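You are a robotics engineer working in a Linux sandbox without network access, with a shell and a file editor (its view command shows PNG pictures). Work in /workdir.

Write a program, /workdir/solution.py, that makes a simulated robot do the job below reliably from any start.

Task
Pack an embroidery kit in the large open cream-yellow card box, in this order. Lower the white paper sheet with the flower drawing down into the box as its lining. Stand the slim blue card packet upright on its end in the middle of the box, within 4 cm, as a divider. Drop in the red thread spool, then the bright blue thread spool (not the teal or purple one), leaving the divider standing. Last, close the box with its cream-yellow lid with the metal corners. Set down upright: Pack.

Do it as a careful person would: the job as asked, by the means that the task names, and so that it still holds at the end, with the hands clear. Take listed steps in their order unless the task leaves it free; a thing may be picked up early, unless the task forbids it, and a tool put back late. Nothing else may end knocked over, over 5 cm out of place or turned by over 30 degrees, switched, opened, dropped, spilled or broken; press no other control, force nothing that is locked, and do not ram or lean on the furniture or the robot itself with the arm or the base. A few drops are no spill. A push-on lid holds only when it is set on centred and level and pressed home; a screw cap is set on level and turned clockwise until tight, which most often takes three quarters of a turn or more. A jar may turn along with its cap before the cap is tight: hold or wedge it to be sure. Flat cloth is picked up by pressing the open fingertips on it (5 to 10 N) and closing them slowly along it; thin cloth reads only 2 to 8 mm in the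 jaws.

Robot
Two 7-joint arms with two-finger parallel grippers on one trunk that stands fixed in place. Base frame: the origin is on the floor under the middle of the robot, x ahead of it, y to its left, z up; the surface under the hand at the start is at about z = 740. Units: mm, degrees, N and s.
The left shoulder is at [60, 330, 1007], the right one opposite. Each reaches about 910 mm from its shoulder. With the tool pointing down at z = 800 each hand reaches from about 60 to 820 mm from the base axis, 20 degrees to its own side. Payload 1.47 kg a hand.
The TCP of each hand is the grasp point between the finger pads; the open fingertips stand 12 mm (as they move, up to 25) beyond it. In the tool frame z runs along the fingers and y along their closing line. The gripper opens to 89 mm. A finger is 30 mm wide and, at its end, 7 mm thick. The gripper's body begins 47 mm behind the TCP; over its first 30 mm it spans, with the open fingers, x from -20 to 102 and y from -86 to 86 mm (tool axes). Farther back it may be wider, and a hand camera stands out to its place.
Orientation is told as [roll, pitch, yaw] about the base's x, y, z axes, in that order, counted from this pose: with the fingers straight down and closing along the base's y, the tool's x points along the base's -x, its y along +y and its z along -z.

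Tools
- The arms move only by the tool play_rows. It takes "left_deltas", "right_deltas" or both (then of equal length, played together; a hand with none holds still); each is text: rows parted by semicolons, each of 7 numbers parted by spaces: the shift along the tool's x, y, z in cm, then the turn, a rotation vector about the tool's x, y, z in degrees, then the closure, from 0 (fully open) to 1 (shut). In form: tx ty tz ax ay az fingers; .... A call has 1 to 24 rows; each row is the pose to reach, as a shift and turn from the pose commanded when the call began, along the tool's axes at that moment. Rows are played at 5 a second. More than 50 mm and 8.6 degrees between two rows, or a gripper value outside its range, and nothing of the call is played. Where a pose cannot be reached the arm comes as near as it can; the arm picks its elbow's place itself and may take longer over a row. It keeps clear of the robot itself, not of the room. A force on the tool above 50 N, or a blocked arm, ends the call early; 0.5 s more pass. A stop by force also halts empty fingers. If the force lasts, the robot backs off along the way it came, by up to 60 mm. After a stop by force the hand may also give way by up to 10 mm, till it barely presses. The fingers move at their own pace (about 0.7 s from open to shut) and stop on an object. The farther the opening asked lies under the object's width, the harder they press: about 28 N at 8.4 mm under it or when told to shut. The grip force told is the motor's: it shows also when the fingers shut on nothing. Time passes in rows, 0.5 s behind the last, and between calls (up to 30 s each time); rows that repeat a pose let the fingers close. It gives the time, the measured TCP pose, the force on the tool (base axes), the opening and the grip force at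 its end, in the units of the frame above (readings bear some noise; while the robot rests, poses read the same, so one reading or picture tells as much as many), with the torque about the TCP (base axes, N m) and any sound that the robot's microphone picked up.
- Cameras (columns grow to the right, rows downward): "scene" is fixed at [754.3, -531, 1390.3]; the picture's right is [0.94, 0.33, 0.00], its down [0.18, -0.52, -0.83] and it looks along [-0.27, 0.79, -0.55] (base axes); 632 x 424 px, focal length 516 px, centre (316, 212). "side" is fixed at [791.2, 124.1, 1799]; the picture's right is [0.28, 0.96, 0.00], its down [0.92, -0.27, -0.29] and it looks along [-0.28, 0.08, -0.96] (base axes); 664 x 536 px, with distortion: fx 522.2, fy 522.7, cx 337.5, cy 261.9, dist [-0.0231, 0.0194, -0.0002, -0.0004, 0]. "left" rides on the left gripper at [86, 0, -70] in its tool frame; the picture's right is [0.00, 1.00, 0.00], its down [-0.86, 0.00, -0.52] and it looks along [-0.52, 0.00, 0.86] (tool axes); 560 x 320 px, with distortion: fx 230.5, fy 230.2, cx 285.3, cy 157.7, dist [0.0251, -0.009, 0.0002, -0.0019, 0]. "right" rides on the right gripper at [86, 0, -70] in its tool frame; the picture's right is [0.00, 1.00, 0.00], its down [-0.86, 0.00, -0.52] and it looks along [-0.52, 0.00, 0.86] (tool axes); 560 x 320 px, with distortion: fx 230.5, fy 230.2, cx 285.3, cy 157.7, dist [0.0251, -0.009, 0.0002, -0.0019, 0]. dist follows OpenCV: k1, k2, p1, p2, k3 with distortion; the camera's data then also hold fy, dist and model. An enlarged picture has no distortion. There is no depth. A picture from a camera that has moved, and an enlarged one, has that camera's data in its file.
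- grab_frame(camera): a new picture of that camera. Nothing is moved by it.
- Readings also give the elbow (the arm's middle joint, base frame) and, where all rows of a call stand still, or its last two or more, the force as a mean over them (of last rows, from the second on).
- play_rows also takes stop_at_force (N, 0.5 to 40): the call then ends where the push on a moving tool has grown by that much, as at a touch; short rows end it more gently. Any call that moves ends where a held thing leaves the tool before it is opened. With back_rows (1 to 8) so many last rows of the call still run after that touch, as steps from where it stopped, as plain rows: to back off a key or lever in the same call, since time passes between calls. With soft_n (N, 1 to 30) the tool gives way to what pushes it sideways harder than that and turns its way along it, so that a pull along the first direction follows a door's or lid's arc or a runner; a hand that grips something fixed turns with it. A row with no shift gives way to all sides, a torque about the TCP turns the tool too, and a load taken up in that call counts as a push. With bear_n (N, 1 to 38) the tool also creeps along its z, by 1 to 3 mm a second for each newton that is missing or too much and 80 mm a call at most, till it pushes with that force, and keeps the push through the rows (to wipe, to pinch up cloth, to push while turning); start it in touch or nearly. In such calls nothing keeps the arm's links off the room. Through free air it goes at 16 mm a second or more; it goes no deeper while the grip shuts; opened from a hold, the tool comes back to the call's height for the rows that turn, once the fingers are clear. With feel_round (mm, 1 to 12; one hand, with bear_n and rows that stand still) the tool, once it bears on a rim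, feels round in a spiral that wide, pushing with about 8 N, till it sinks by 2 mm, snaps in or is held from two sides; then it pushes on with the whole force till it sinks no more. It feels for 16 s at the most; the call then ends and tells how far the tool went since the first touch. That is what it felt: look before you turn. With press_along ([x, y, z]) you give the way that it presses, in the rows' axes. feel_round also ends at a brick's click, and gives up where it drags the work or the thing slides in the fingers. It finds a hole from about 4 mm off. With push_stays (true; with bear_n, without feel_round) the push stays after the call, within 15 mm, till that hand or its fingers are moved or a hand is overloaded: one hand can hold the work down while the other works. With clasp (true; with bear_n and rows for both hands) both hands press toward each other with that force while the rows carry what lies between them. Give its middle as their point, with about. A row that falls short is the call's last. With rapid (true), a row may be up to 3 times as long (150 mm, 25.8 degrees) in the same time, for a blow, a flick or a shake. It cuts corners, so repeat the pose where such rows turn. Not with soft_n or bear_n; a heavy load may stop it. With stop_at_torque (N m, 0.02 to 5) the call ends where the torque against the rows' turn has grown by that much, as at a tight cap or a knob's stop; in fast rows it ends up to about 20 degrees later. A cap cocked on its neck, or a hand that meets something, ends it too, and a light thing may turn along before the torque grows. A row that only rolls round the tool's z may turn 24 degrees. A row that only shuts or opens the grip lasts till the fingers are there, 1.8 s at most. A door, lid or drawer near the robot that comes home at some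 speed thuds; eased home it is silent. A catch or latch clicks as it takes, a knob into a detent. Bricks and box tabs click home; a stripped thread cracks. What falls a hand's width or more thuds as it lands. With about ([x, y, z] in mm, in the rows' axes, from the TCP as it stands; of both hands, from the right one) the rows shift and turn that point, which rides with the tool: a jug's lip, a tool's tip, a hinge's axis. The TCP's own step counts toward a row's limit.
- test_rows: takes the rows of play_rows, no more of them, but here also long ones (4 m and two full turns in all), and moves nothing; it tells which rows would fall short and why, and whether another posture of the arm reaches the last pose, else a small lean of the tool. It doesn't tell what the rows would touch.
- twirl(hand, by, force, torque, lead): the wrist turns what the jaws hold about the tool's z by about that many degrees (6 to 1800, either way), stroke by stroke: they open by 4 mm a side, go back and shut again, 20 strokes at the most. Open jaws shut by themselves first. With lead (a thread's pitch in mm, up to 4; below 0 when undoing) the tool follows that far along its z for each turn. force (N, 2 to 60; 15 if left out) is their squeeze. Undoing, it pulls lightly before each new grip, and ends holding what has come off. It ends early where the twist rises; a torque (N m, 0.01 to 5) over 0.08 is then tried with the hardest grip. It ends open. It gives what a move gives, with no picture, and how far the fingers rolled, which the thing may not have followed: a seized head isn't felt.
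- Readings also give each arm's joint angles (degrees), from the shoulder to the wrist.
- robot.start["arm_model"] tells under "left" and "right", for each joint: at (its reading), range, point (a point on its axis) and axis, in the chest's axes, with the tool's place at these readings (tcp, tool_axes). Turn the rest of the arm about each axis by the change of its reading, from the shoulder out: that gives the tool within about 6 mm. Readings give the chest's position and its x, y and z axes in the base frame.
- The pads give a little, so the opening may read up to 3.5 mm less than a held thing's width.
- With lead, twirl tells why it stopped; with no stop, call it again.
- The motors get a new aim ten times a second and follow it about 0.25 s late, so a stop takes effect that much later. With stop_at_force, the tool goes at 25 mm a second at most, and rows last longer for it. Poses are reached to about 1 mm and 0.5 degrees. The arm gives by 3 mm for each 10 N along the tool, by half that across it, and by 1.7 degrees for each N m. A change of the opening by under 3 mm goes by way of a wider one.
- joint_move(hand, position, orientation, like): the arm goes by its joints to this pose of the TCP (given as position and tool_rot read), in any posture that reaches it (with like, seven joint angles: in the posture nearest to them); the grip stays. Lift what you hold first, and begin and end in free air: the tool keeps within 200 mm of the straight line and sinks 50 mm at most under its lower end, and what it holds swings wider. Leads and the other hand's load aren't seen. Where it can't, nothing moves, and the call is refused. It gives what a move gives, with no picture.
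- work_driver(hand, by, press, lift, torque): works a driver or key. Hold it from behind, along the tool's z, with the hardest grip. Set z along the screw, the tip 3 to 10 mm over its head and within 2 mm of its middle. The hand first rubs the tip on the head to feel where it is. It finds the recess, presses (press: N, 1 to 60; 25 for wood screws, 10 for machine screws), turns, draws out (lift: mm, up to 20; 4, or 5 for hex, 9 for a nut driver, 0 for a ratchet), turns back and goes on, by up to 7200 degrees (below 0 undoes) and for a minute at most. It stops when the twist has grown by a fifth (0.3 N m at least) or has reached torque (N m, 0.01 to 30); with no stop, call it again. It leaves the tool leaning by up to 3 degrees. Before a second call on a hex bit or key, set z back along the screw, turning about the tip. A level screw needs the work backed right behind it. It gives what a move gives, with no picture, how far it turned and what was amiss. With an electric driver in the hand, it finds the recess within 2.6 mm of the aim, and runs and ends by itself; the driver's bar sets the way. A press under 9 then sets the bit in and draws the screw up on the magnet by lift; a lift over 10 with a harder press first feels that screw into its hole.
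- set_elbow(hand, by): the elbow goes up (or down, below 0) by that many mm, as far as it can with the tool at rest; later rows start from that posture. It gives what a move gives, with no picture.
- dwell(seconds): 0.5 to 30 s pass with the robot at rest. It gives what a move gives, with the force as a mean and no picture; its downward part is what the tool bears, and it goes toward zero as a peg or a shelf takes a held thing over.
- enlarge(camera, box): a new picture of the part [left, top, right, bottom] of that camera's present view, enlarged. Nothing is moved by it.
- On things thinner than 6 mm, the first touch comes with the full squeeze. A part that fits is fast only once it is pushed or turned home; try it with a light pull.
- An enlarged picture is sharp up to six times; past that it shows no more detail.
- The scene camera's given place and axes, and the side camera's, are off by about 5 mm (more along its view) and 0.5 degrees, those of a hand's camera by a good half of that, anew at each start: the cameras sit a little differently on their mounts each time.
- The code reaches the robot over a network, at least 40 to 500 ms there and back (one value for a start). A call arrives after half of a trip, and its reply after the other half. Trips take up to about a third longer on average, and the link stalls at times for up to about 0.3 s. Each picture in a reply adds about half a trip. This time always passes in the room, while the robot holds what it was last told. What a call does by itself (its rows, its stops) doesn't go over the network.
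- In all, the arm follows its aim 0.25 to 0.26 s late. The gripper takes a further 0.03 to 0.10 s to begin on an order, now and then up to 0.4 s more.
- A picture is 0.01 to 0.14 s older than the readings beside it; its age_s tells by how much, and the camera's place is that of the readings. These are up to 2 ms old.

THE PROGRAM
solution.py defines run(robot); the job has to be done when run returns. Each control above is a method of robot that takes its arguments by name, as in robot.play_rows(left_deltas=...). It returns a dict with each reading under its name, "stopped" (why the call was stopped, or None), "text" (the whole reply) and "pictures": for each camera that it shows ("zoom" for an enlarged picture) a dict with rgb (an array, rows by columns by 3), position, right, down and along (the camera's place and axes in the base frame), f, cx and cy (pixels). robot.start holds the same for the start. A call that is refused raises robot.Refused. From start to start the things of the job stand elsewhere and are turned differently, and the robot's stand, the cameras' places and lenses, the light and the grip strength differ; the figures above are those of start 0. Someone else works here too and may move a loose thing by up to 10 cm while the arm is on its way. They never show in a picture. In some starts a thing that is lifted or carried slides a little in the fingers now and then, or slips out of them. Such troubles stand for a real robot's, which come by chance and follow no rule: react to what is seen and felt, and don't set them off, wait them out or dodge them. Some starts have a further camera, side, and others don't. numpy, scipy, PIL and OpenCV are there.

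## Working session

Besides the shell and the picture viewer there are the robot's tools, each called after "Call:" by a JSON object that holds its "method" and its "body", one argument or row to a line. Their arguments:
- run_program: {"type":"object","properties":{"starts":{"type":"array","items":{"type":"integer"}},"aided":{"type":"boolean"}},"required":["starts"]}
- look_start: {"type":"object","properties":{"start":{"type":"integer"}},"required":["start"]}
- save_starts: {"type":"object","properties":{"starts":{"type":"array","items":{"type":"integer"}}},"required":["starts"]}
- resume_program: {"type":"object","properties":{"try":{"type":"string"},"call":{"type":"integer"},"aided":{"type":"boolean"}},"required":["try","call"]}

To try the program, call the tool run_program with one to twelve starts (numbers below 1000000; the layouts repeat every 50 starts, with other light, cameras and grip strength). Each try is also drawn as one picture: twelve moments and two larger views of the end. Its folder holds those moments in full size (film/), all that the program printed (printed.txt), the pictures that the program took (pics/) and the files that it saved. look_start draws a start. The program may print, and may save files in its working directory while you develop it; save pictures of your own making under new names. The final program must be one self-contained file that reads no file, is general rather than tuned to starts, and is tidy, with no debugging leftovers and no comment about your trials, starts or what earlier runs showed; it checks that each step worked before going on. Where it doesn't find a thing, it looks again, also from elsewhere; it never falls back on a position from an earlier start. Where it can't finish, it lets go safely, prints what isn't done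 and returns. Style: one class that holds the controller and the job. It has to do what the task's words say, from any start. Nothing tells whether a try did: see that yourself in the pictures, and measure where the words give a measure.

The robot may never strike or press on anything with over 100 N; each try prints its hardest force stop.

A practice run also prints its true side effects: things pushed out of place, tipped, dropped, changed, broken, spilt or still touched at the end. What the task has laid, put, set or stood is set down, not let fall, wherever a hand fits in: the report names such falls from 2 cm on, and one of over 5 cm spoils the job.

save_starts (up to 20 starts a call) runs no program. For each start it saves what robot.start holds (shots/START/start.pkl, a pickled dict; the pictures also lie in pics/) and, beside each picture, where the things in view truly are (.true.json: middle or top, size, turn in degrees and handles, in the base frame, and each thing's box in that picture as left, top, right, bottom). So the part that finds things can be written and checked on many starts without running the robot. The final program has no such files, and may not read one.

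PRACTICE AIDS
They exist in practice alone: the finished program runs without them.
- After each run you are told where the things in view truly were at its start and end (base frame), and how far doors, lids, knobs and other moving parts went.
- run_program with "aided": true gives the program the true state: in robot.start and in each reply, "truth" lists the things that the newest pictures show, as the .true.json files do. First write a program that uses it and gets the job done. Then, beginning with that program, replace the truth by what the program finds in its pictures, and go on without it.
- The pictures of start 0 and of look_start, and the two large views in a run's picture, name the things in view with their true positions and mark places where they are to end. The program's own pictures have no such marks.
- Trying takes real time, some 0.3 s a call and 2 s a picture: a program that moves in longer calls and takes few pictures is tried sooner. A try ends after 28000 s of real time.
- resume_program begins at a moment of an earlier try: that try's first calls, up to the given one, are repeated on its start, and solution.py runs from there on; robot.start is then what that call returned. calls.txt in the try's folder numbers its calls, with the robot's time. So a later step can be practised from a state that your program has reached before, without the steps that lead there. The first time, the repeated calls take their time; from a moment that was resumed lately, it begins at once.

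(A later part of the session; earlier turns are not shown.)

```bash
cd /workdir; for d in runs/004_start0 runs/005_start2 runs/006_start2 runs/007_start2 runs/008_start0 runs/008_start1 runs/008_start2 runs/008_start3; do echo "== $d"; cut -c1-200 $d/printed.txt; done; grep -n -i sheet runs/003_start0/printed.txt | cut -c1-200 | head -20; ls runs/003_start0/pics | head -50
```

```text
== runs/004_start0
['left']
above t 24.6 left [740.4, 220.0, 966.8] [0.3, -0.3, 0.3] F [-0.2, -0.3, 0.2] M [-0.07, -0.04, 0.02] open 1.4 6.3 stop None q [-155.8, -69.8, 95.2, 27.5, 75.6, 105.2, 176.0]
near t 26.4 left [740.4, 218.3, 798.9] [-0.1, -0.3, 0.0] F [-0.4, -0.2, -0.2] M [0.02, 0.01, 0.03] open 1.4 7.1 stop None q [-139.4, -83.2, 95.2, 56.5, 81.6, 89.2, 164.4]
touch t 28.3 left [738.6, 220.4, 776.0] [-0.1, -0.2, -0.1] F [0.6, 0.2, 0.5] M [0.02, 0.03, 0.01] open 1.4 7.7 stop None q [-138.8, -84.8, 96.3, 58.1, 82.5, 87.2, 163.5]
open t 29.8 left [738.7, 220.5, 776.2] [-0.1, -0.3, 0.0] F [-0.5, 0.6, 0.6] M [-0.03, 0.01, 0.04] open 18.1 0.1 stop None q [-138.8, -84.8, 96.3, 58.1, 82.5, 87.2, 163.6]
open t 31.5 left [738.7, 220.5, 776.2] [-0.1, -0.3, 0.0] F [0.2, -0.4, -0.6] M [-0.03, 0.01, 0.04] open 44.2 0.1 stop None q [-138.8, -84.8, 96.3, 58.1, 82.5, 87.2, 163.6]
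open t 33.8 left [738.7, 220.5, 776.2] [-0.1, -0.3, 0.0] F [-0.5, -0.5, -0.8] M [0.03, 0.01, -0.03] open 89.1 0.1 stop None q [-138.8, -84.8, 96.3, 58.1, 82.5, 87.2, 163.6]
up t 35.5 left [740.3, 219.8, 943.5] [0.0, -0.3, -0.1] F [1.1, -0.3, -0.2] M [0.02, 0.06, 0.02] open 89.1 0.1 stop None q [-148.9, -71.6, 92.6, 39.0, 76.3, 102.3, 171.0]
{'name': 'pattern sheet', 'centre': [742.0, 205.0, 749.0], 'corners': [[793.0, 135.0, 744.0], [791.0, 270.0, 744.0], [687.0, 263.0, 744.0], [689.0, 140.0, 745.0]], 'top_z': 764.0}
up t 38.5 left [541.6, 320.0, 1046.4] [-0.1, -0.4, 0.0] F [0.3, -0.1, -0.2] M [0.01, -0.06, 0.02] open 89.1 0.0 stop None q [-141.4, -98.4, 32.6, 96.3, 96.5, 147.5, 130.7]
{'name': 'pattern sheet', 'centre': [742.0, 205.0, 749.0], 'corners': [[793.0, 135.0, 744.0], [791.0, 270.0, 744.0], [687.0, 263.0, 744.0], [689.0, 140.0, 745.0]], 'top_z': 764.0}
== runs/005_start2
above t 6.5 left [480.0, 200.7, 939.6] [0.1, -0.2, -175.9] F [-0.1, -0.5, -0.4] M [0.0, -0.01, 0.0] open 88.7 0.0 stop None q [-18.3, -4.7, 34.7, 125.9, 3.3, 58.2, 18.6]
{'name': 'pattern sheet', 'centre': [480.0, 200.0, 740.0], 'corners': [[538.0, 130.0, 740.0], [527.0, 277.0, 740.0], [422.0, 270.0, 740.0], [433.0, 122.0, 740.0]], 'top_z': 741.0}
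touch t 11.2 left [480.8, 200.6, 753.4] [0.0, -0.2, -176.3] F [-0.1, 0.3, 0.2] M [0.04, 0.02, 0.01] open 88.7 0.1 stop stopped in row 6 (left hand): the force on the tool changed by as much as was ask
close t 19.4 left [482.4, 200.4, 766.1] [0.2, 0.2, -176.2] F [-1.7, 1.4, 5.7] M [0.07, 0.04, 0.02] open 7.9 2.9 stop None q [-15.6, 18.9, 31.2, 134.5, -19.1, 30.4, 34.7]
lift t 21.8 left [480.7, 200.2, 863.6] [0.3, 0.1, -176.3] F [0.0, 0.0, 0.2] M [-0.02, -0.01, -0.05] open 7.1 0.3 stop None q [-20.1, 3.4, 37.3, 132.3, -2.6, 44.9, 22.7]
{'name': 'pattern sheet', 'centre': [481.0, 202.0, 835.0], 'corners': [[534.0, 192.0, 803.0], [532.0, 224.0, 806.0], [428.0, 218.0, 805.0], [430.0, 181.0, 803.0]], 'top_z': 875.0}
down t 24.5 left [481.9, 200.7, 774.3] [0.2, 0.0, -176.3] F [0.5, 0.5, 0.9] M [0.01, 0.02, 0.01] open 7.1 0.4 stop None q [-15.5, 17.3, 31.4, 134.5, -16.7, 31.7, 32.8]
touch t 26.6 left [482.9, 200.4, 766.1] [0.3, 0.1, -176.3] F [-0.4, -0.2, 0.4] M [0.02, -0.01, -0.01] open 7.1 0.0 stop stopped in row 6 (left hand): the force on the tool changed by as much as was as
half t 29.9 left [483.0, 200.9, 764.5] [0.1, 0.1, -175.8] F [-0.5, -0.2, 1.2] M [0.06, 0.0, 0.03] open 44.6 0.4 stop None q [-14.2, 19.0, 29.9, 134.3, -18.6, 30.3, 34.7]
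{'name': 'pattern sheet', 'centre': [483.0, 201.0, 747.0], 'corners': [[540.0, 145.0, 740.0], [530.0, 266.0, 740.0], [425.0, 254.0, 740.0], [435.0, 139.0, 740.0]], 'top_z': 771.0}
open t 33.3 left [482.7, 200.2, 755.8] [0.0, 0.0, -176.3] F [0.3, 0.0, -0.2] M [0.03, -0.02, 0.0] open 88.8 0.1 stop None q [-13.3, 20.4, 28.8, 134.1, -20.2, 29.3, 35.5]
{'name': 'pattern sheet', 'centre': [484.0, 188.0, 747.0], 'corners': [[540.0, 127.0, 740.0], [531.0, 255.0, 740.0], [426.0, 246.0, 740.0], [435.0, 121.0, 740.0]], 'top_z': 769.0}
up t 35.7 left [479.7, 201.0, 890.0] [0.2, 0.0, -176.2] F [-0.3, 0.8, -1.9] M [0.0, 0.02, -0.01] open 88.8 0.0 stop None q [-18.9, -0.1, 35.9, 130.6, 0.3, 49.4, 20.6]
{'name': 'pattern sheet', 'centre': [482.0, 190.0, 753.0], 'corners': [[537.0, 132.0, 740.0], [531.0, 253.0, 740.0], [426.0, 246.0, 740.0], [432.0, 128.0, 740.0]], 'top_z': 778.0}
touch t 40.2 left [481.6, 189.7, 753.3] [0.1, -0.1, -176.2] F [0.0, 0.2, -0.5] M [0.04, 0.0, -0.03] open 88.8 0.3 stop stopped in row 6 (left hand): the force on the tool changed by as much as was ask
close t 46.3 left [481.7, 188.9, 765.5] [0.0, 0.2, -176.2] F [-0.1, 0.4, 5.3] M [0.02, 0.06, 0.02] open 1.6 27.9 stop None q [-11.9, 19.0, 29.2, 133.9, -18.3, 30.5, 35.5]
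lift t 48.6 left [481.4, 188.6, 864.6] [0.0, -0.1, -176.2] F [0.3, 0.1, -0.2] M [0.02, -0.03, -0.03] open 1.6 28.0 stop None q [-15.9, 4.2, 34.6, 131.0, -3.3, 45.6, 24.8]
{'name': 'pattern sheet', 'centre': [481.0, 189.0, 854.0], 'corners': [[534.0, 186.0, 821.0], [533.0, 198.0, 821.0], [429.0, 192.0, 876.0], [429.0, 178.0, 822.0]], 'top_z': 895.0}
down t 51.4 left [481.5, 189.8, 775.5] [0.0, 0.0, -176.2] F [0.7, 0.2, 0.6] M [-0.01, 0.03, 0.02] open 1.6 27.8 stop None q [-11.9, 17.2, 29.3, 133.9, -15.9, 31.9, 33.8]
touch t 53.4 left [482.0, 189.5, 765.7] [0.0, 0.0, -176.2] F [-0.7, 0.9, 1.4] M [-0.02, -0.01, 0.02] open 1.6 28.2 stop stopped in row 5 (left hand): the force on the tool changed by as much as was as
half t 61.6 left [481.8, 189.7, 764.7] [0.0, 0.1, -176.2] F [-1.6, 0.5, 1.8] M [0.0, -0.03, 0.0] open 44.5 0.6 stop None q [-10.8, 19.0, 28.0, 133.8, -17.7, 30.4, 35.0]
{'name': 'pattern sheet', 'centre': [482.0, 190.0, 755.0], 'corners': [[537.0, 153.0, 740.0], [531.0, 234.0, 740.0], [427.0, 227.0, 740.0], [432.0, 145.0, 740.0]], 'top_z': 789.0}
open t 66.3 left [482.3, 189.0, 753.2] [0.0, 0.0, -176.2] F [-0.1, 0.1, 2.5] M [-0.03, -0.04, -0.02] open 88.7 0.5 stop None q [-9.8, 20.9, 26.7, 133.5, -19.4, 29.0, 36.3]
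{'name': 'pattern sheet', 'centre': [482.0, 188.0, 750.0], 'corners': [[538.0, 131.0, 740.0], [531.0, 250.0, 741.0], [426.0, 243.0, 740.0], [433.0, 126.0, 740.0]], 'top_z': 776.0}
up t 68.8 left [482.8, 190.7, 889.2] [0.0, 0.0, -176.2] F [0.0, -0.6, 1.1] M [-0.02, 0.01, 0.0] open 88.7 0.1 stop None q [-15.0, 1.4, 33.3, 129.3, -1.0, 49.6, 22.8]
{'name': 'pattern sheet', 'centre': [480.0, 190.0, 752.0], 'corners': [[535.0, 134.0, 740.0], [529.0, 251.0, 740.0], [425.0, 246.0, 740.0], [430.0, 130.0, 740.0]], 'top_z': 778.0}
== runs/006_start2
above t 6.5 left [480.3, 200.4, 839.3] [0.1, 0.2, -176.1] F [-0.2, -0.4, -0.6] M [-0.01, -0.02, 0.0] open 88.7 0.0 stop None q [-22.7, 7.1, 40.0, 133.6, -7.0, 40.9, 26.2]
before70 [480.0, 200.0, 740.0] len [147. 148.] top 741.0 open 88.7 cz [740. 740. 740. 740.]
closed70 [483.0, 199.0, 746.0] len [129. 127.] top 765.0 open 68.5 cz [740. 740. 740. 740.]
lift70 [481.0, 204.0, 740.0] len [147. 148.] top 741.0 open 69.9 cz [740. 740. 740. 740.]
before55 [481.0, 204.0, 740.0] len [147. 148.] top 741.0 open 88.7 cz [740. 740. 740. 740.]
closed55 [484.0, 204.0, 747.0] len [117. 110.] top 772.0 open 53.8 cz [740. 740. 740. 740.]
lift55 [482.0, 202.0, 773.0] len [113.  92.] top 814.0 open 53.6 cz [740. 740. 759. 758.]
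before40 [484.0, 204.0, 743.0] len [148. 145.] top 752.0 open 89.0 cz [740. 740. 740. 740.]
closed40 [485.0, 203.0, 748.0] len [118.  84.] top 777.0 open 39.3 cz [740. 740. 740. 740.]
lift40 [486.0, 204.0, 774.0] len [77. 77.] top 812.0 open 38.6 cz [755. 747. 740. 740.]
before28 [485.0, 204.0, 748.0] len [144. 137.] top 766.0 open 88.6 cz [740. 740. 740. 740.]
closed28 [486.0, 206.0, 748.0] len [91. 74.] top 777.0 open 27.5 cz [740. 740. 740. 740.]
lift28 [484.0, 204.0, 778.0] len [42. 59.] top 823.0 open 27.5 cz [756. 752. 740. 742.]
before18 [487.0, 207.0, 753.0] len [128. 123.] top 776.0 open 88.9 cz [740. 740. 740. 740.]
closed18 [488.0, 207.0, 754.0] len [57. 58.] top 785.0 open 17.4 cz [740. 740. 740. 740.]
lift18 [486.0, 207.0, 789.0] len [28. 29.] top 829.0 open 16.7 cz [760. 759. 756. 756.]
after [488.0, 207.0, 753.0] len [121. 121.] top 778.0 open 88.5 cz [740. 740. 740. 740.]
press t 102.0 left [489.3, 207.2, 765.3] [-0.2, 0.2, -175.7] F [0.3, -0.2, 0.3] M [0.0, -0.01, -0.04] open 0.0 23.4 stop stopped in row 13 (left hand): the force on the tool changed by as much as was 
pressed [488.0, 210.0, 745.0] len [141. 142.] top 764.0 open 0.0 cz [745. 764. 760. 747.]
afterpress [487.0, 216.0, 748.0] len [131. 132.] top 767.0 open 0.0 cz [740. 740. 740. 740.]
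press t 109.6 left [453.5, 215.9, 765.3] [-0.2, 0.2, -175.7] F [-0.4, -0.4, 1.2] M [-0.01, -0.02, 0.0] open 0.0 23.0 stop stopped in row 13 (left hand): the force on the tool changed by as much as was
pressed [487.0, 216.0, 745.0] len [140. 142.] top 763.0 open 0.0 cz [745. 763. 760. 747.]
afterpress [486.0, 219.0, 748.0] len [131. 134.] top 768.0 open 0.0 cz [740. 740. 740. 740.]
press t 117.5 left [523.0, 218.5, 765.4] [-0.2, 0.4, -175.8] F [-0.1, -0.5, 2.2] M [-0.03, -0.03, -0.01] open 0.0 22.4 stop stopped in row 15 (left hand): the force on the tool changed by as much as w
pressed [486.0, 220.0, 745.0] len [140. 142.] top 764.0 open 0.0 cz [746. 764. 760. 746.]
afterpress [485.0, 223.0, 748.0] len [132. 134.] top 767.0 open 0.0 cz [740. 740. 740. 740.]
== runs/007_start2
above t 6.5 left [479.7, 199.9, 840.1] [0.0, -0.1, -175.9] F [-0.1, -0.4, -0.4] M [-0.01, -0.01, 0.0] open 88.7 0.0 stop None q [-22.6, 7.1, 39.9, 133.3, -6.7, 41.5, 26.3]
closed [483.0, 196.0, 747.0] len [131. 115.] top 774.0 open 61.8 cz [740. 740. 741. 740.] [482.1, 200.2, 761.6]
lift [473.0, 204.0, 743.0] len [147. 146.] top 750.0 open 40.1 cz [740. 740. 743. 740.] [480.2, 199.5, 837.6]
high [473.0, 204.0, 743.0] len [147. 146.] top 750.0 open 40.1 cz [740. 740. 743. 740.] [482.3, 200.2, 963.3]
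swung [473.0, 204.0, 743.0] len [147. 146.] top 750.0 open 40.1 cz [740. 740. 743. 740.] [483.4, 200.8, 961.3]
low [473.0, 204.0, 743.0] len [147. 146.] top 750.0 open 40.1 cz [740. 740. 743. 740.] [482.3, 198.9, 805.3]
open [473.0, 204.0, 743.0] len [147. 146.] top 750.0 open 88.7 cz [740. 740. 743. 740.] [482.5, 201.9, 772.3]
after [473.0, 204.0, 743.0] len [147. 146.] top 750.0 open 88.7 cz [740. 740. 743. 740.] [479.1, 199.4, 840.8]
closed [475.0, 202.0, 749.0] len [123. 118.] top 777.0 open 60.4 cz [740. 740. 754. 740.] [474.1, 204.3, 761.9]
lift [412.0, 189.0, 745.0] len [147. 146.] top 754.0 open 33.8 cz [740. 741. 745. 740.] [472.1, 204.1, 839.4]
high [412.0, 189.0, 745.0] len [148. 145.] top 756.0 open 35.8 cz [740. 740. 748. 740.] [473.7, 204.8, 840.9]
swung [412.0, 189.0, 745.0] len [148. 145.] top 756.0 open 35.8 cz [740. 740. 748. 740.] [473.2, 204.0, 962.2]
low [412.0, 189.0, 745.0] len [148. 145.] top 756.0 open 35.8 cz [740. 740. 748. 740.] [475.0, 203.1, 807.4]
open [412.0, 189.0, 745.0] len [148. 145.] top 756.0 open 88.8 cz [740. 740. 748. 740.] [473.6, 204.6, 771.0]
after [412.0, 189.0, 745.0] len [148. 145.] top 756.0 open 88.8 cz [740. 740. 748. 740.] [472.5, 205.8, 841.0]
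[ 586.544  201.171 1061.18 ]
pose t 71.5 left [586.7, 201.5, 1061.6] [-48.0, 0.2, 118.7] F [0.7, -0.5, 0.7] M [0.0, -0.02, -0.01] open 88.8 0.0 stop None q [-33.9, -12.5, 54.2, 124.0, -43.3, 38.6, -9.9]
pose t 76.6 left [586.7, 200.9, 1060.5] [-0.4, -48.2, 29.3] F [-0.7, 0.4, -0.6] M [0.0, 0.03, -0.01] open 88.8 0.0 stop None q [-22.3, -9.5, 44.2, 123.5, -48.4, 41.3, -96.2]
pose t 81.7 left [586.1, 201.0, 1061.0] [-47.9, 0.3, 118.6] F [0.0, -0.5, -0.4] M [-0.01, -0.02, -0.05] open 44.3 0.0 stop None q [-32.7, -12.3, 53.2, 124.1, -43.7, 38.7, -9.6]
pose t 86.9 left [586.2, 201.6, 1061.7] [0.0, -48.3, 29.2] F [0.8, -0.8, -0.4] M [-0.03, 0.0, -0.02] open 44.3 0.1 stop None q [-21.7, -9.4, 43.8, 123.2, -48.5, 41.9, -96.2]
pose t 92.0 left [586.4, 201.6, 1060.7] [-48.0, -0.2, 118.7] F [-1.4, 0.2, 1.1] M [-0.01, 0.02, 0.02] open 0.1 22.3 stop None q [-32.5, -11.9, 53.2, 123.9, -44.2, 39.3, -9.5]
pose t 97.0 left [587.0, 202.1, 1060.9] [-0.3, -48.1, 29.0] F [-0.7, 0.4, -0.9] M [-0.01, 0.0, 0.03] open 0.1 22.1 stop None q [-21.5, -9.5, 43.2, 123.6, -48.4, 41.1, -96.6]
== runs/008_start0
start 0 184 56 34 8
[-0.99, -0.09, 7.59] [ 1.2 -0.7  6.3]
closed [484.0, 304.0, 745.0] len [131. 105. 117. 105.] top 768.0 open 56.3 cz [740. 740. 740. 740.] [483.0, 299.5, 762.8]
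lift [480.0, 298.0, 808.0] len [ 64. 104.  49. 105.] top 853.0 open 34.0 cz [769. 767. 786. 788.] [479.4, 298.0, 838.5]
swung [483.0, 299.0, 932.0] len [ 64. 104.  50. 104.] top 977.0 open 34.0 cz [892. 891. 911. 912.] [482.8, 298.3, 962.8]
after [476.0, 295.0, 742.0] len [147. 105. 147. 105.] top 747.0 open 89.0 cz [740. 740. 740. 740.] [477.1, 301.1, 839.4]
== runs/008_start1
start 1 184 50 34 8
[-1.42, 0.43, 7.17] [1.1 0.1 5.8]
closed [483.0, 250.0, 748.0] len [112. 104. 107. 104.] top 773.0 open 49.0 cz [740. 740. 740. 740.] [482.4, 248.4, 763.9]
lift [480.0, 250.0, 817.0] len [ 49. 106.  40. 104.] top 854.0 open 32.9 cz [786. 783. 785. 786.] [479.5, 249.2, 839.9]
swung [485.0, 249.0, 941.0] len [ 44. 104.  41. 105.] top 979.0 open 32.9 cz [910. 906. 910. 911.] [484.0, 248.3, 964.0]
after [486.0, 254.0, 745.0] len [146. 105. 143. 105.] top 757.0 open 88.9 cz [740. 740. 740. 740.] [479.2, 249.6, 842.5]
== runs/008_start2
start 2 94 62 34 8
[-1.43, 0.0, 7.62] [-1.   0.8  7.3]
closed [482.0, 200.0, 745.0] len [147.  79. 148.  79.] top 763.0 open 62.4 cz [740. 740. 740. 740.] [482.3, 199.7, 761.6]
lift [488.0, 201.0, 741.0] len [147. 105. 148. 104.] top 743.0 open 50.6 cz [740. 740. 740. 740.] [479.7, 200.8, 769.4]
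swung [488.0, 200.0, 741.0] len [148. 105. 148. 104.] top 743.0 open 33.8 cz [740. 740. 740. 740.] [482.1, 200.0, 961.8]
after [488.0, 200.0, 741.0] len [148. 105. 148. 104.] top 743.0 open 89.0 cz [740. 740. 740. 740.] [479.4, 200.5, 840.6]
== runs/008_start3
start 3 94 56 34 8
[-1.01, -0.03, 7.04] [-0.3 -0.2  8.5]
closed [431.0, 300.0, 745.0] len [147.  72. 147.  72.] top 764.0 open 55.9 cz [740. 740. 740. 740.] [432.7, 299.0, 762.9]
lift [430.0, 307.0, 804.0] len [147.  72. 147.  87.] top 876.0 open 33.5 cz [740. 852. 855. 740.] [431.1, 299.2, 839.2]
swung [435.0, 392.0, 754.0] len [102. 148. 103. 148.] top 774.0 open 33.5 cz [741. 774. 740. 740.] [434.3, 300.1, 963.7]
after [435.0, 392.0, 754.0] len [102. 148. 103. 148.] top 774.0 open 88.4 cz [741. 774. 740. 740.] [430.4, 300.9, 839.3]
2:[{'name': 'pattern sheet', 'centre': [480.0, 300.0, 740.0], 'corners': [[538.0, 230.0, 740.0], [527.0, 377.0, 740.0], [422.0, 370.0, 740.0], [433.0, 222.0, 740.0]], 'top_z': 741.0}, {'name': 'cream 
142:{'name': 'pattern sheet', 'centre': [483.0, 303.0, 937.0], 'corners': [[536.0, 295.0, 904.0], [534.0, 325.0, 908.0], [429.0, 317.0, 908.0], [431.0, 285.0, 905.0]], 'top_z': 977.0} 70.075767993927
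000_left.json
000_left.png
000_right.json
000_right.png
000_scene.json
000_scene.png
000_side.json
000_side.png
002_zoom.json
002_zoom.png
003_left.json
003_left.png
009_zoom.json
009_zoom.png
010_left.json
010_left.png
013_zoom.json
013_zoom.png
014_left.json
014_left.png
017_zoom.json
017_zoom.png
018_left.json
018_left.png
020_zoom.json
020_zoom.png
021_left.json
021_left.png
023_zoom.json
023_zoom.png
024_left.json
024_left.png
```

```bash
cd /workdir; for f in x4.py x5.py x6.py x7.py x9.py x10.py; do echo "#### $f"; cut -c1-260 $f; done; ls -lt --time-style=+%H:%M x*.py runs | awk '{print $6,$7}' | grep -v '_start[1-9]' | head -60 | tr '\n' ';'
```

```text
#### x4.py

def run(robot):
    d=Dev(robot); np.set_printoptions(precision=0,suppress=True,linewidth=200)
    d.things=dict(d.truth); d.tolerance=2; b0=d.truth['box']; out=[]
    def rep(tag):
        t=d.raw['sheet']; p,R=d.pose('left'); C=np.array(t['corners']); c=(C-p)@R; y=np.sort(c[:,1]); z=np.sort(C[:,2]-744)
        out.append('%s z%d..%d top%d y%d/%d/%d/%d'%(tag,z[0],z[-1],t['top_z']-744,*y))
    g=d.plan_pinch(); d.travel(g.p+UP*100,g.R,gap=89); d.pinch(g,56); d.carrying='sheet'
    sheet, heading = d.things["sheet"], azimuth(g.R[:, 0]); hold = (sheet.p - g.p) @ yawed(heading) * vec(1, 1, 0)
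    pl=d.plan_lining(hold,sheet.yaw-heading); R=pl.R
    d.travel(vec(*pl.p[:2],990),R,step=25); d.go(vec(*pl.p[:2],850),R,step=15)
    at=lambda z,gap:(vec(*pl.p[:2],744+z+d.depth(R,gap)),R,gap)
    d.play({'left':[at(z,34) for z in np.linspace(75,60,4)]}); rep('34')
    for gap in (38,42,46,50,54,58,62,68,74,82,89):
        d.play({'left':[at(60,gap)]*2}); rep(str(gap))
    d.rise(990); rep('end')
    print('\n'.join(out),'| box',d.truth['box'].p-b0.p)
#### x5.py

PROFILES={'B':([34,41,45,60,80,89],[46,42,33,18,5,3]),
          'C':([34,41,45,60,80,89],[46,42,34,24,13,10]),
          'A':([34,42,60,80,89],[35,31,17,3,1.5])}
ORDER='BCBC'
def run(robot):
    d=Dev(robot); np.set_printoptions(precision=0,suppress=True,linewidth=200)
    d.things=dict(d.truth); d.tolerance=2
    d.look=lambda *a,**k:None; d.drawings=lambda v:[]
    first=int(d.truth['packet'].p[0])%2
    for cycle in range(4):
        out=[]; b0=d.truth['box']; d.things['box']=b0; name=ORDER[(cycle+first)%4]; G,Z=PROFILES[name]
        d.lining_height=lambda R,gap:744+d.depth(R,gap)+np.interp(gap,G,Z)
        def rep(tag):
            t=d.raw['sheet']; p,R=d.pose('left'); C=np.array(t['corners']); c=(C-p)@R; y=np.sort(c[:,1]); z=np.sort(C[:,2]-744)
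            out.append('%s z%d top%d y%d/%d'%(tag,z[0],t['top_z']-744,y[:2].mean(),y[2:].mean()))
        if cycle:
            C=np.array(d.raw['sheet']['corners']); e=max((C[1]-C[0],C[3]-C[0]),key=np.linalg.norm); yaw=azimuth(e)-90
            d.things['sheet']=s=Record(p=np.r_[C.mean(0)[:2],744],yaw=yaw,R=yawed(yaw))
            pts=d.hand_points(89)
            try: g=d.choose([Record(p=s.p+yawed(yaw)@vec(sh,0,13),R=d.tool(yaw+f+k),gap=89,points=pts,cost=(sh/4)**2+(k/5)**2) for f,k,sh in product((0,180),range(-12,13,6),range(-24,25,4))],d.prisms(hollow=True),'x')
            except RuntimeError: print('no room'); break
        else: g=d.plan_pinch()
        d.travel(vec(*g.p[:2],900),g.R,gap=89); d.pinch(g,56); d.carrying='sheet'
        if d.truth['sheet'].p[2]<800: print('not picked'); d.carrying=None; d.grip(89); continue
        sheet, heading = d.things["sheet"], azimuth(g.R[:, 0]); hold = (sheet.p - g.p) @ yawed(heading) * vec(1, 1, 0)
        pl=d.plan_lining(hold,sheet.yaw-heading); R=pl.R
        d.travel(vec(*pl.p[:2],990),R,step=25); d.go(vec(*pl.p[:2],850),R,step=20); d.go(pl.p,R,step=5); rep('in')
        at=lambda gap:(vec(*pl.p[:2],d.lining_height(R,gap)),R,gap)
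        d.play({'left':[at(37.5),at(41)]}); rep('41')
        d.play({'left':[at(gap) for gap in np.linspace(41,89,15)[1:]]},stop_at_force=4); rep('89')
        d.go(d.pose('left')[0]+UP*25,step=4); rep('up'); d.carrying=None; d.rise(900); rep('end')
        print(name,' | '.join(out),'| box %d'%np.linalg.norm(d.truth['box'].p-b0.p))
#### x6.py

PROFILES={'B':([34,41,45,60,80,89],[46,42,33,18,5,3]),
          'C':([34,41,45,60,80,89],[46,42,34,24,13,10]),
          'A':([34,42,60,80,89],[35,31,17,3,1.5])}
PROFILES['D']=([34,41,45,60,80,89],[41,34,28,16,3,1.5])
ORDER='DDDD'
def run(robot):
    d=Dev(robot); np.set_printoptions(precision=0,suppress=True,linewidth=200)
    d.things=dict(d.truth); d.tolerance=2
    d.look=lambda *a,**k:None; d.drawings=lambda v:[]
    first=int(d.truth['packet'].p[0])%2
    for cycle in range(1):
        out=[]; b0=d.truth['box']; d.things['box']=b0; name=ORDER[(cycle+first)%4]; G,Z=PROFILES[name]
        d.lining_height=lambda R,gap:744+d.depth(R,gap)+np.interp(gap,G,Z)
        def rep(tag):
            t=d.raw['sheet']; p,R=d.pose('left'); C=np.array(t['corners']); c=(C-p)@R; y=np.sort(c[:,1]); z=np.sort(C[:,2]-744)
            out.append('%s z%d top%d y%d/%d'%(tag,z[0],t['top_z']-744,y[:2].mean(),y[2:].mean()))
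        if cycle:
            C=np.array(d.raw['sheet']['corners']); e=max((C[1]-C[0],C[3]-C[0]),key=np.linalg.norm); yaw=azimuth(e)-90
            d.things['sheet']=s=Record(p=np.r_[C.mean(0)[:2],744],yaw=yaw,R=yawed(yaw))
            pts=d.hand_points(89)
            try: g=d.choose([Record(p=s.p+yawed(yaw)@vec(sh,0,13),R=d.tool(yaw+f+k),gap=89,points=pts,cost=(sh/4)**2+(k/5)**2) for f,k,sh in product((0,180),range(-12,13,6),range(-24,25,4))],d.prisms(hollow=True),'x')
            except RuntimeError: print('no room'); break
        else: g=d.plan_pinch()
        d.travel(vec(*g.p[:2],900),g.R,gap=89); d.pinch(g,56); d.carrying='sheet'
        if d.truth['sheet'].p[2]<800: print('not picked'); d.carrying=None; d.grip(89); continue
        sheet, heading = d.things["sheet"], azimuth(g.R[:, 0]); hold = (sheet.p - g.p) @ yawed(heading) * vec(1, 1, 0)
        pl=d.plan_lining(hold,sheet.yaw-heading); R=pl.R
        d.travel(vec(*pl.p[:2],990),R,step=25); d.go(vec(*pl.p[:2],850),R,step=20); d.go(pl.p,R,step=5); rep('in')
        at=lambda gap:(vec(*pl.p[:2],d.lining_height(R,gap)),R,gap)
        d.play({'left':[at(37.5),at(41)]}); rep('41')
        d.play({'left':[at(gap) for gap in np.linspace(41,89,15)[1:]]},stop_at_force=4); rep('89')
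        d.go(d.pose('left')[0]+UP*25,step=4); rep('up'); d.carrying=None; d.rise(900); rep('end')
        print(name,' | '.join(out),'| box %d'%np.linalg.norm(d.truth['box'].p-b0.p))
#### x7.py

def run(robot):
    d=Dev(robot); np.set_printoptions(precision=0,suppress=True,linewidth=200)
    d.things=dict(d.truth); d.tolerance=2
    d.look=lambda *a,**k:None; d.drawings=lambda v:[]
    out=[]; b0=d.truth['box']; want=PITCH(b0)
    choose=d.choose
    d.choose=lambda o,pr,what:choose([x for x in o if 'lower' not in what or abs(np.linalg.norm(d.lean_and_heading(x.R)[0])-want)<1],pr,what)
    def rep(tag):
        t=d.raw['sheet']; p,R=d.pose('left'); C=np.array(t['corners']); c=(C-p)@R; y=np.sort(c[:,1]); z=np.sort(C[:,2]-744)
        out.append('%s z%d top%d y%d/%d'%(tag,z[0],t['top_z']-744,y[:2].mean(),y[2:].mean()))
    g=d.plan_pinch()
    d.travel(vec(*g.p[:2],900),g.R,gap=89); d.pinch(g,56); d.carrying='sheet'
    sheet, heading = d.things["sheet"], azimuth(g.R[:, 0]); hold = (sheet.p - g.p) @ yawed(heading) * vec(1, 1, 0)
    pl=d.plan_lining(hold,sheet.yaw-heading); R=pl.R
    d.travel(vec(*pl.p[:2],990),R,step=25); d.go(vec(*pl.p[:2],850),R,step=20); d.go(pl.p,R,step=5); rep('in')
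    d.unfold(); rep('up'); d.carrying=None; d.rise(900); rep('end')
    print('pitch',want,' | '.join(out),'| box %d'%np.linalg.norm(d.truth['box'].p-b0.p))
PITCH=lambda b:10 if abs(b.p[1]-222)<2 else 0
#### x9.py

def run(robot):
    d=Dev(robot); d.things=dict(d.truth); d.tolerance=2; T=d.truth['packet']; d.grip(0)
    d.park('right'); ims=[]
    for side in (0,180):
        n=yawed(T.yaw+side)[:,1]; best=None
        for tilt,spin in product((35,45),range(0,360,10)):
            look=-(n*np.sin(np.radians(tilt))+UP*np.cos(np.radians(tilt)))
            for pitch in range(-30,70,2):
                R=d.tool(spin,pitch); dirn=R@vec(-0.358,0,0.934)
                if dirn@look>0.99:
                    p=T.p-R@(vec(86,0,-70)+300*vec(-0.358,0,0.934)); c=d.strain('left',p,R)+100*(1-dirn@look)+max(0,900-p[2])
                    if best is None or c<best[0]: best=(c,p,R)
        print(side,best[0]); 
        if best[0]>50: continue
        d.travel(best[1],best[2]); v=d.look(); u=d.project(v,T.p)
        z=d.call('enlarge',camera='left',box=[int(u[0]-56),int(u[1]-42),int(u[0]+56),int(u[1]+42)])['pictures']['zoom']
        cv2.imwrite('label%d.png'%side,np.asarray(z['rgb'])[:,:,::-1]); print(z['rgb'].shape,z['f'])
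#### x10.py

def run(robot):
    d=Dev(robot); np.set_printoptions(precision=1,suppress=True); d.things=dict(d.truth); d.tolerance=2; d.spare_place=d.things['sheet'].p
    d.recognise=lambda n,v:True; d.look=lambda *a,**k:None
    g=d.pick('packet',d.plan_packet); b=d.things['box']
    R=turned(vec(0,0,0))@d.tool(b.yaw%180-90 if b.yaw%180>45 else 90); R=turned(R[:,0]*20)@R
    d.travel(d.box_point(0,0,900),R); d.grip(70); d.call('dwell',seconds=1); d.rise(990); print(d.truth['packet'].p-b.p,d.truth['packet'].tilt); d.carrying=None
    if d.truth['packet'].p[2]>757: return
    for N,pitch,gap,dirn in ((4,10,0,0),(2,10,0,0),(10,10,0,0),(4,0,0,0),(4,0,0,1),(4,0,25,0),(10,0,25,0),(4,25,0,0),(4,0,60,2)):
        T=d.truth['packet']; rel=(T.p-b.p)*vec(1,1,0); R=d.tool(0,pitch); ax=yawed(0)[:,dirn%2]; way=-30*ax*np.sign(rel@ax+1e-6)
        if dirn==2: 
            R=d.tool(wrapped(T.yaw,180)); 
        spot=T.p+UP*10; p=vec(*(spot-d.fingertip(gap)*R[:,2])[:2],spot[2]+d.depth(R,gap))
        d.go(p+UP*10,R,gap=gap,step=20); d.go(p-UP*8,R,step=2,stop_at_force=2); p,R=d.pose('left')
        d.play({"left": [(p + way * k, R, gap) for k in np.linspace(-0.15, 1, 22).clip(0)]},bear_n=N, press_along=[float(value) for value in -UP @ R])
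        print(N,pitch,gap,dirn,'tcp',d.pose('left')[0]-p,'packet',d.truth['packet'].p-T.p,'f',d.force('left'),'box',d.truth['box'].p-b.p); d.go(d.pose('left')[0]+UP*30)
02:54 x12.py;02:37 x11.py;02:14 x10.py;01:58 x9.py;00:48 x8.py;00:26 x7.py;00:21 x6.py;00:10 x5.py;00:06 x4.py;23:23 x3.py;21:57 x2.py;21:45 x1.py; ; ; ;02:57 042_start0;22:15 024_start0;22:09 023_start0;22:02 022_start0;21:56 021_start0;21:41 020_start0;19:34 011_start0;19:05 009_start0;18:57 008_start0;18:32 004_start0;18:29 003_start0;
```

```bash
cd /workdir; for d in runs/026_* runs/027_* runs/028_* runs/029_* ; do echo "== $d"; cut -c1-330 $d/printed.txt | head -16; done
```

```text
== runs/026_start1
lifted open 31.4 z 990.9 top -11 corners [-40. -46.  67.] [-57.  32.  63.] [48. 24. 60.] [ 60. -35.  43.]
turned open 31.4 z 899.8 top -12 corners [ 57. -34.  48.] [-43. -46.  65.] [-53.  30.  65.] [51. 24. 58.]
34 open 31.4 z 899.9 top -12 corners [ 57. -34.  48.] [-43. -46.  65.] [-53.  31.  65.] [51. 24. 58.]
40 open 37.7 z 899.9 top -14 corners [ 37. -61.  85.] [-14.   3. -11.] [40. 48. 95.] [ 51. -35.  12.]
46 open 45.7 z 899.9 top -14 corners [ 33. -64.  87.] [  8. -38.  89.] [34. 53. 95.] [52. 41. -8.]
52 open 52.1 z 899.9 top 150 corners [ 53. -94. 160.] [ -4.  42. 160.] [ 93.  82. 160.] [150. -52. 160.]
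58 open 58.1 z 899.9 top 150 corners [ 53. -94. 160.] [ -4.  42. 160.] [ 93.  82. 160.] [150. -52. 160.]
64 open 63.9 z 899.9 top 150 corners [ 53. -94. 160.] [ -4.  42. 160.] [ 93.  82. 160.] [150. -52. 160.]
70 open 70.0 z 899.9 top 150 corners [ 53. -94. 160.] [ -4.  42. 160.] [ 93.  82. 160.] [149. -52. 160.]
76 open 76.3 z 899.9 top 150 corners [ 53. -94. 160.] [ -4.  42. 160.] [ 93.  82. 160.] [149. -52. 160.]
82 open 82.2 z 899.9 top 150 corners [ 53. -94. 160.] [ -4.  42. 160.] [ 93.  82. 160.] [150. -52. 160.]
89 open 89.0 z 899.9 top 150 corners [ 53. -94. 160.] [ -4.  42. 160.] [ 93.  82. 160.] [149. -52. 160.]
== runs/026_start18
lifted open 32.7 z 990.9 top -7 corners [52. 28. 60.] [ 52. -28.  61.] [-53. -22.  61.] [-53.  22.  60.]
turned open 32.7 z 899.5 top -10 corners [-51.  24.  59.] [54. 27. 59.] [ 48. -26.  64.] [-56. -26.  56.]
34 open 32.7 z 899.9 top -9 corners [-51.  24.  60.] [54. 27. 60.] [ 49. -26.  64.] [-56. -26.  56.]
40 open 39.6 z 899.9 top -8 corners [-51.  33.  58.] [53. 36. 57.] [ 48. -36.  61.] [-56. -33.  54.]
46 open 45.6 z 899.9 top -7 corners [-51.  39.  56.] [54. 42. 54.] [ 48. -43.  58.] [-57. -38.  51.]
52 open 51.5 z 899.9 top -7 corners [ 7. 97. 53.] [ 56.  34. 107.] [-16. -46.  25.] [-49.  37.  47.]
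58 open 57.4 z 900.0 top 135 corners [144. 298. 143.] [259. 208. 160.] [188. 133. 150.] [ 86. 214. 159.]
64 open 64.5 z 900.0 top 135 corners [144. 298. 142.] [259. 208. 160.] [188. 133. 151.] [ 86. 215. 159.]
70 open 70.2 z 900.0 top 135 corners [144. 298. 142.] [259. 208. 160.] [188. 133. 151.] [ 86. 215. 159.]
76 open 76.4 z 900.0 top 135 corners [144. 298. 142.] [259. 208. 160.] [188. 133. 151.] [ 86. 215. 159.]
82 open 81.9 z 900.0 top 135 corners [144. 298. 142.] [259. 208. 160.] [188. 133. 151.] [ 86. 215. 159.]
89 open 88.8 z 900.0 top 135 corners [144. 298. 142.] [259. 208. 160.] [188. 133. 151.] [ 86. 215. 159.]
== runs/027_start1
pitch 5 hang z20 h107 span -49/-33/20/31 | touch z0 h79 span -34/-32/26/57 | splay z0 h74 span -62/-40/36/62 | down z0 h9 span -79/-74/67/70 | 68 z0 h10 span -83/-77/64/68 | 89 z0 h12 span -83/-75/64/69 | up z0 h15 span -82/-74/63/69 | end z0 h15 span -85/-77/60/67 | box [0. 0. 0.] sheet [ -8.   6. -58.]
== runs/027_start17
pitch 5 hang z28 h97 span -24/-18/22/27 | touch z1 h70 span -24/-18/22/28 | splay z1 h65 span -34/-32/29/36 | down z0 h52 span -70/-36/32/64 | 68 z0 h43 span -73/-51/48/66 | 89 z0 h14 span -75/-70/72/73 | up z0 h18 span -75/-70/70/71 | end z0 h18 span -72/-67/73/74 | box [0. 0. 0.] sheet [-10.   0. -58.]
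== runs/027_start18
pitch 5 hang z30 h100 span -25/-20/18/19 | touch z0 h70 span -24/-20/18/21 | splay z2 h68 span -35/-30/28/34 | down z0 h55 span -49/-26/26/44 | 68 z0 h59 span -63/-33/28/66 | 89 z0 h50 span -67/-50/45/67 | up z4 h24 span -59/-59/78/88 | end z4 h24 span -60/-60/76/87 | box [-2. -1.  0.] sheet [-10. -12. -54.]
== runs/027_start7
pitch 5 hang z18 h98 span -28/-21/23/26 | touch z0 h68 span -28/-22/26/26 | splay z1 h64 span -36/-33/37/38 | down z0 h53 span -48/-24/37/52 | 68 z0 h56 span -59/-31/41/68 | 89 z0 h47 span -63/-49/58/73 | up z0 h10 span -74/-70/71/75 | end z0 h10 span -75/-71/70/74 | box [0. 0. 0.] sheet [ -7.   0. -58.]
== runs/028_start1
80 56 44 pinch z0..0 h23 -40/-39/38/41 | lift z-60..-60 h-51 -51/-51/51/53 | back z-60..-60 h-51 -53/-53/49/51 | touch z0..0 h9 -55/-55/47/48 | 89 z0..0 h8 -55/-54/47/49 | up z0..0 h9 -55/-54/48/49 | end z0..0 h9 -55/-54/47/49
80 50 36 pinch z0..0 h24 -36/-36/37/38 | lift z-60..-60 h-49 -52/-50/50/52 | back z-60..-60 h-46 -54/-52/46/48 | touch z0..0 h14 -52/-51/48/50 | 89 z0..0 h14 -50/-49/50/51 | up z0..0 h14 -52/-51/49/49 | end z0..0 h14 -52/-51/49/50
72 46 36 pinch z0..0 h24 -38/-38/37/38 | lift z-60..-57 h-47 -69/6/18/93 | back z-60..-57 h-47 -74/1/13/88 | touch z0..3 h13 -72/3/15/90 | 89 z0..3 h8 -66/16/19/102 | up z0..3 h13 -65/19/19/102 | end z0..3 h13 -65/19/19/102
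80 44 28 pinch z0..1 h34 -56/-55/48/63 | lift z-43..-8 h34 -28/-21/18/20 | back z-40..-6 h36 -28/-21/18/20 | touch z0..0 h54 -49/-38/18/36 | 89 z0..2 h18 -80/-77/58/62 | up z0..4 h36 -77/-74/51/56 | end z0..4 h36 -77/-74/51/56
== runs/028_start18
80 56 44 pinch z0..0 h1 -59/-58/45/46 | lift z-60..-60 h-59 -53/-53/51/51 | back z-60..-60 h-59 -54/-54/50/51 | touch z0..0 h1 -53/-53/51/51 | 89 z0..0 h1 -53/-52/51/52 | up z0..0 h1 -53/-52/51/52 | end z0..0 h1 -53/-52/51/52
80 50 36 pinch z0..0 h24 -38/-38/37/37 | lift z-60..-60 h-44 -49/-48/50/51 | back z-60..-60 h-44 -51/-50/48/50 | touch z0..0 h16 -52/-51/47/48 | 89 z0..0 h14 -50/-50/50/51 | up z0..0 h16 -49/-49/50/50 | end z0..0 h16 -49/-49/50/50
72 46 36 pinch z0..0 h24 -40/-39/35/36 | lift z-60..-60 h-45 -56/-47/44/52 | back z-60..-60 h-44 -56/-47/42/52 | touch z0..0 h16 -58/-50/41/49 | 89 z0..0 h13 -57/-49/44/51 | up z0..0 h16 -57/-49/42/50 | end z0..0 h16 -57/-49/42/50
80 44 28 pinch z0..0 h26 -32/-32/31/34 | lift z-14..-13 h33 -28/-21/20/25 | back z-14..-11 h35 -28/-20/20/26 | touch z2..4 h51 -28/-21/21/25 | 89 z0..0 h25 -49/-46/44/46 | up z0..0 h25 -49/-45/44/46 | end z0..0 h25 -50/-45/43/46
== runs/029_start1
pitch 5 hang z18 h104 -31/-29/25/25 | touch z1 h71 -34/-33/20/23 | 50 z0 h59 -56/-45/39/52 | 63 z0 h41 -67/-61/59/68 | 76 z0 h13 -73/-71/73/73 | 89 z0 h12 -72/-71/74/75 | up z0 h13 -73/-71/73/74 | end z0 h13 -73/-72/73/74 | box [0. 0. 0.]
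== runs/029_start17
pitch 5 hang z23 h99 -30/-22/22/30 | touch z0 h70 -28/-23/23/32 | 50 z0 h59 -58/-43/42/58 | 63 z0 h42 -69/-60/59/70 | 76 z0 h15 -74/-73/70/72 | 89 z0 h8 -75/-73/72/72 | up z0 h10 -75/-74/71/72 | end z0 h10 -77/-76/69/70 | box [0. 0. 0.]
== runs/029_start18
pitch 5 hang z23 h97 -24/-19/23/26 | touch z1 h69 -23/-21/20/26 | 50 z0 h61 -53/-41/39/55 | 63 z0 h42 -67/-61/59/69 | 76 z0 h9 -71/-71/74/76 | 89 z0 h6 -71/-71/75/75 | up z0 h9 -72/-71/75/75 | end z0 h9 -70/-70/76/76 | box [0. 0. 0.]
== runs/029_start7
pitch 5 hang z21 h96 -26/-23/24/27 | touch z0 h69 -27/-22/22/29 | 50 z0 h60 -55/-41/41/55 | 63 z0 h40 -68/-60/62/69 | 76 z0 h11 -73/-72/73/73 | 89 z0 h10 -74/-72/72/73 | up z0 h11 -74/-72/72/73 | end z0 h11 -76/-74/70/71 | box [0. 0. 0.]
```

```bash
cd /workdir; for d in runs/031_* ; do echo "== $d"; cut -c1-200 $d/printed.txt | head -14 | tr '\n' '|'; echo; done; for d in runs/032_* ; do echo "== $d"; cut -c1-200 $d/printed.txt | head -5; done
```

```text
== runs/031_start18
34 z19..53 top97 y-23/-19/24/24|38 z18..33 top96 y-30/-30/31/31|42 z19..35 top96 y-36/-34/36/37|46 z21..38 top96 y-42/-40/40/43|50 z16..132 top132 y-72/-70/47/54|54 z0..21 top21 y-93/-84/48/61|58 z0..21 top21 y-93/-85/49/60|62 z0..21 top21 y-93/-84/48/61|68 z0..21 top21 y-93/-84/48/61|74 z0..21 top21 y-92/-85/49/60|82 z0..21 top21 y-93/-85/48/60|89 z0..21 top21 y-94/-85/47/60|end z0..21 top21 y-94/-86/47/60 | box [0. 0. 0.]|
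== runs/031_start28
34 z21..29 top94 y-29/-22/22/26|38 z22..30 top92 y-33/-28/28/32|42 z23..30 top91 y-36/-35/33/37|46 z25..32 top90 y-41/-40/38/43|50 z0..63 top94 y-67/-58/63/66|54 z0..21 top27 y-113/-92/30/50|58 z-4..1 top7 y-106/-93/36/51|62 z-4..1 top7 y-107/-94/35/50|68 z-4..1 top7 y-107/-94/35/50|74 z-4..1 top7 y-106/-93/36/51|82 z-4..1 top7 y-106/-93/36/51|89 z-4..1 top7 y-106/-93/36/51|end z-4..1 top7 y-106/-93/36/51 | box [1. 3. 0.]|
== runs/031_start32
34 z21..25 top93 y-28/-22/21/29|38 z23..26 top92 y-34/-28/27/35|42 z25..28 top91 y-39/-34/32/40|46 z27..29 top89 y-44/-39/38/44|50 z-4..12 top12 y-88/-52/46/83|54 z-4..12 top12 y-88/-52/46/83|58 z-4..12 top12 y-86/-51/48/85|62 z-4..12 top12 y-88/-52/45/82|68 z-4..12 top12 y-87/-51/46/84|74 z-4..12 top12 y-88/-52/46/83|82 z-4..12 top12 y-87/-52/47/83|89 z-4..12 top12 y-87/-51/46/84|end z-4..12 top12 y-88/-52/45/83 | box [8. 4. 0.]|
== runs/031_start7
34 z21..34 top93 y-41/-39/23/26|38 z22..36 top92 y-46/-44/29/33|42 z24..36 top88 y-49/-48/42/44|46 z0..31 top51 y-76/-21/38/97|50 z0..10 top16 y-113/-104/28/40|54 z0..10 top16 y-111/-103/30/42|58 z0..10 top16 y-113/-105/28/40|62 z0..10 top16 y-113/-105/28/40|68 z0..10 top16 y-112/-104/29/41|74 z0..10 top16 y-113/-105/28/40|82 z0..10 top16 y-112/-104/29/41|89 z0..10 top16 y-113/-105/28/40|end z0..10 top16 y-114/-107/27/38 | box [0. 2. 0.]|
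== runs/032_start1
B in z18 top88 y-21/22 | 41 z0 top83 y-35/36 | 89 z0 top9 y-66/79 | up z0 top9 y-65/80 | end z0 top9 y-64/82 | box 2
C in z8 top79 y-26/28 | 41 z8 top73 y-37/38 | 89 z0 top16 y-69/76 | up z0 top16 y-69/76 | end z0 top16 y-69/76 | box 2
B in z0 top87 y-50/48 | 41 z0 top80 y-57/53 | 89 z3 top14 y-79/56 | up z2 top20 y-80/55 | end z2 top20 y-84/52 | box 5
C in z0 top28 y-119/10 | 41 z0 top28 y-119/11 | 89 z0 top25 y-121/9 | up z0 top27 y-120/9 | end z0 top27 y-118/11 | box 0
== runs/032_start18
C in z15 top82 y-20/26 | 41 z3 top76 y-30/34 | 89 z0 top10 y-77/69 | up z0 top10 y-77/69 | end z0 top10 y-76/70 | box 0
B in z8 top78 y-25/25 | 41 z6 top73 y-35/37 | 89 z-4 top11 y-54/89 | up z-4 top11 y-53/90 | end z-4 top11 y-53/90 | box 5
not picked
not picked
== runs/032_start21
C in z4 top87 y-25/27 | 41 z0 top80 y-37/37 | 89 z0 top13 y-80/63 | up z0 top13 y-80/64 | end z0 top13 y-81/63 | box 1
not picked
not picked
not picked
== runs/032_start28
C in z11 top81 y-36/26 | 41 z9 top77 y-43/33 | 89 z0 top12 y-79/67 | up z0 top12 y-78/68 | end z0 top12 y-78/68 | box 0
B in z8 top82 y-27/27 | 41 z4 top75 y-35/36 | 89 z2 top22 y-76/62 | up z0 top21 y-75/63 | end z0 top21 y-76/61 | box 5
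not picked
not picked
== runs/032_start32
C in z7 top77 y-25/25 | 41 z7 top72 y-35/35 | 89 z0 top9 y-63/82 | up z0 top9 y-63/82 | end z0 top9 y-63/82 | box 0
B in z6 top82 y-25/25 | 41 z5 top75 y-36/37 | 89 z0 top12 y-72/74 | up z0 top12 y-73/73 | end z0 top12 y-71/74 | box 1
C in z3 top86 y-29/38 | 41 z0 top84 y-43/46 | 89 z-4 top10 y-63/81 | up z-4 top10 y-63/81 | end z-4 top10 y-61/83 | box 1
not picked
== runs/032_start7
C in z12 top83 y-23/18 | 41 z6 top75 y-32/28 | 89 z-4 top7 y-65/79 | up z-4 top7 y-65/79 | end z-4 top7 y-64/80 | box 2
not picked
not picked
not picked
```

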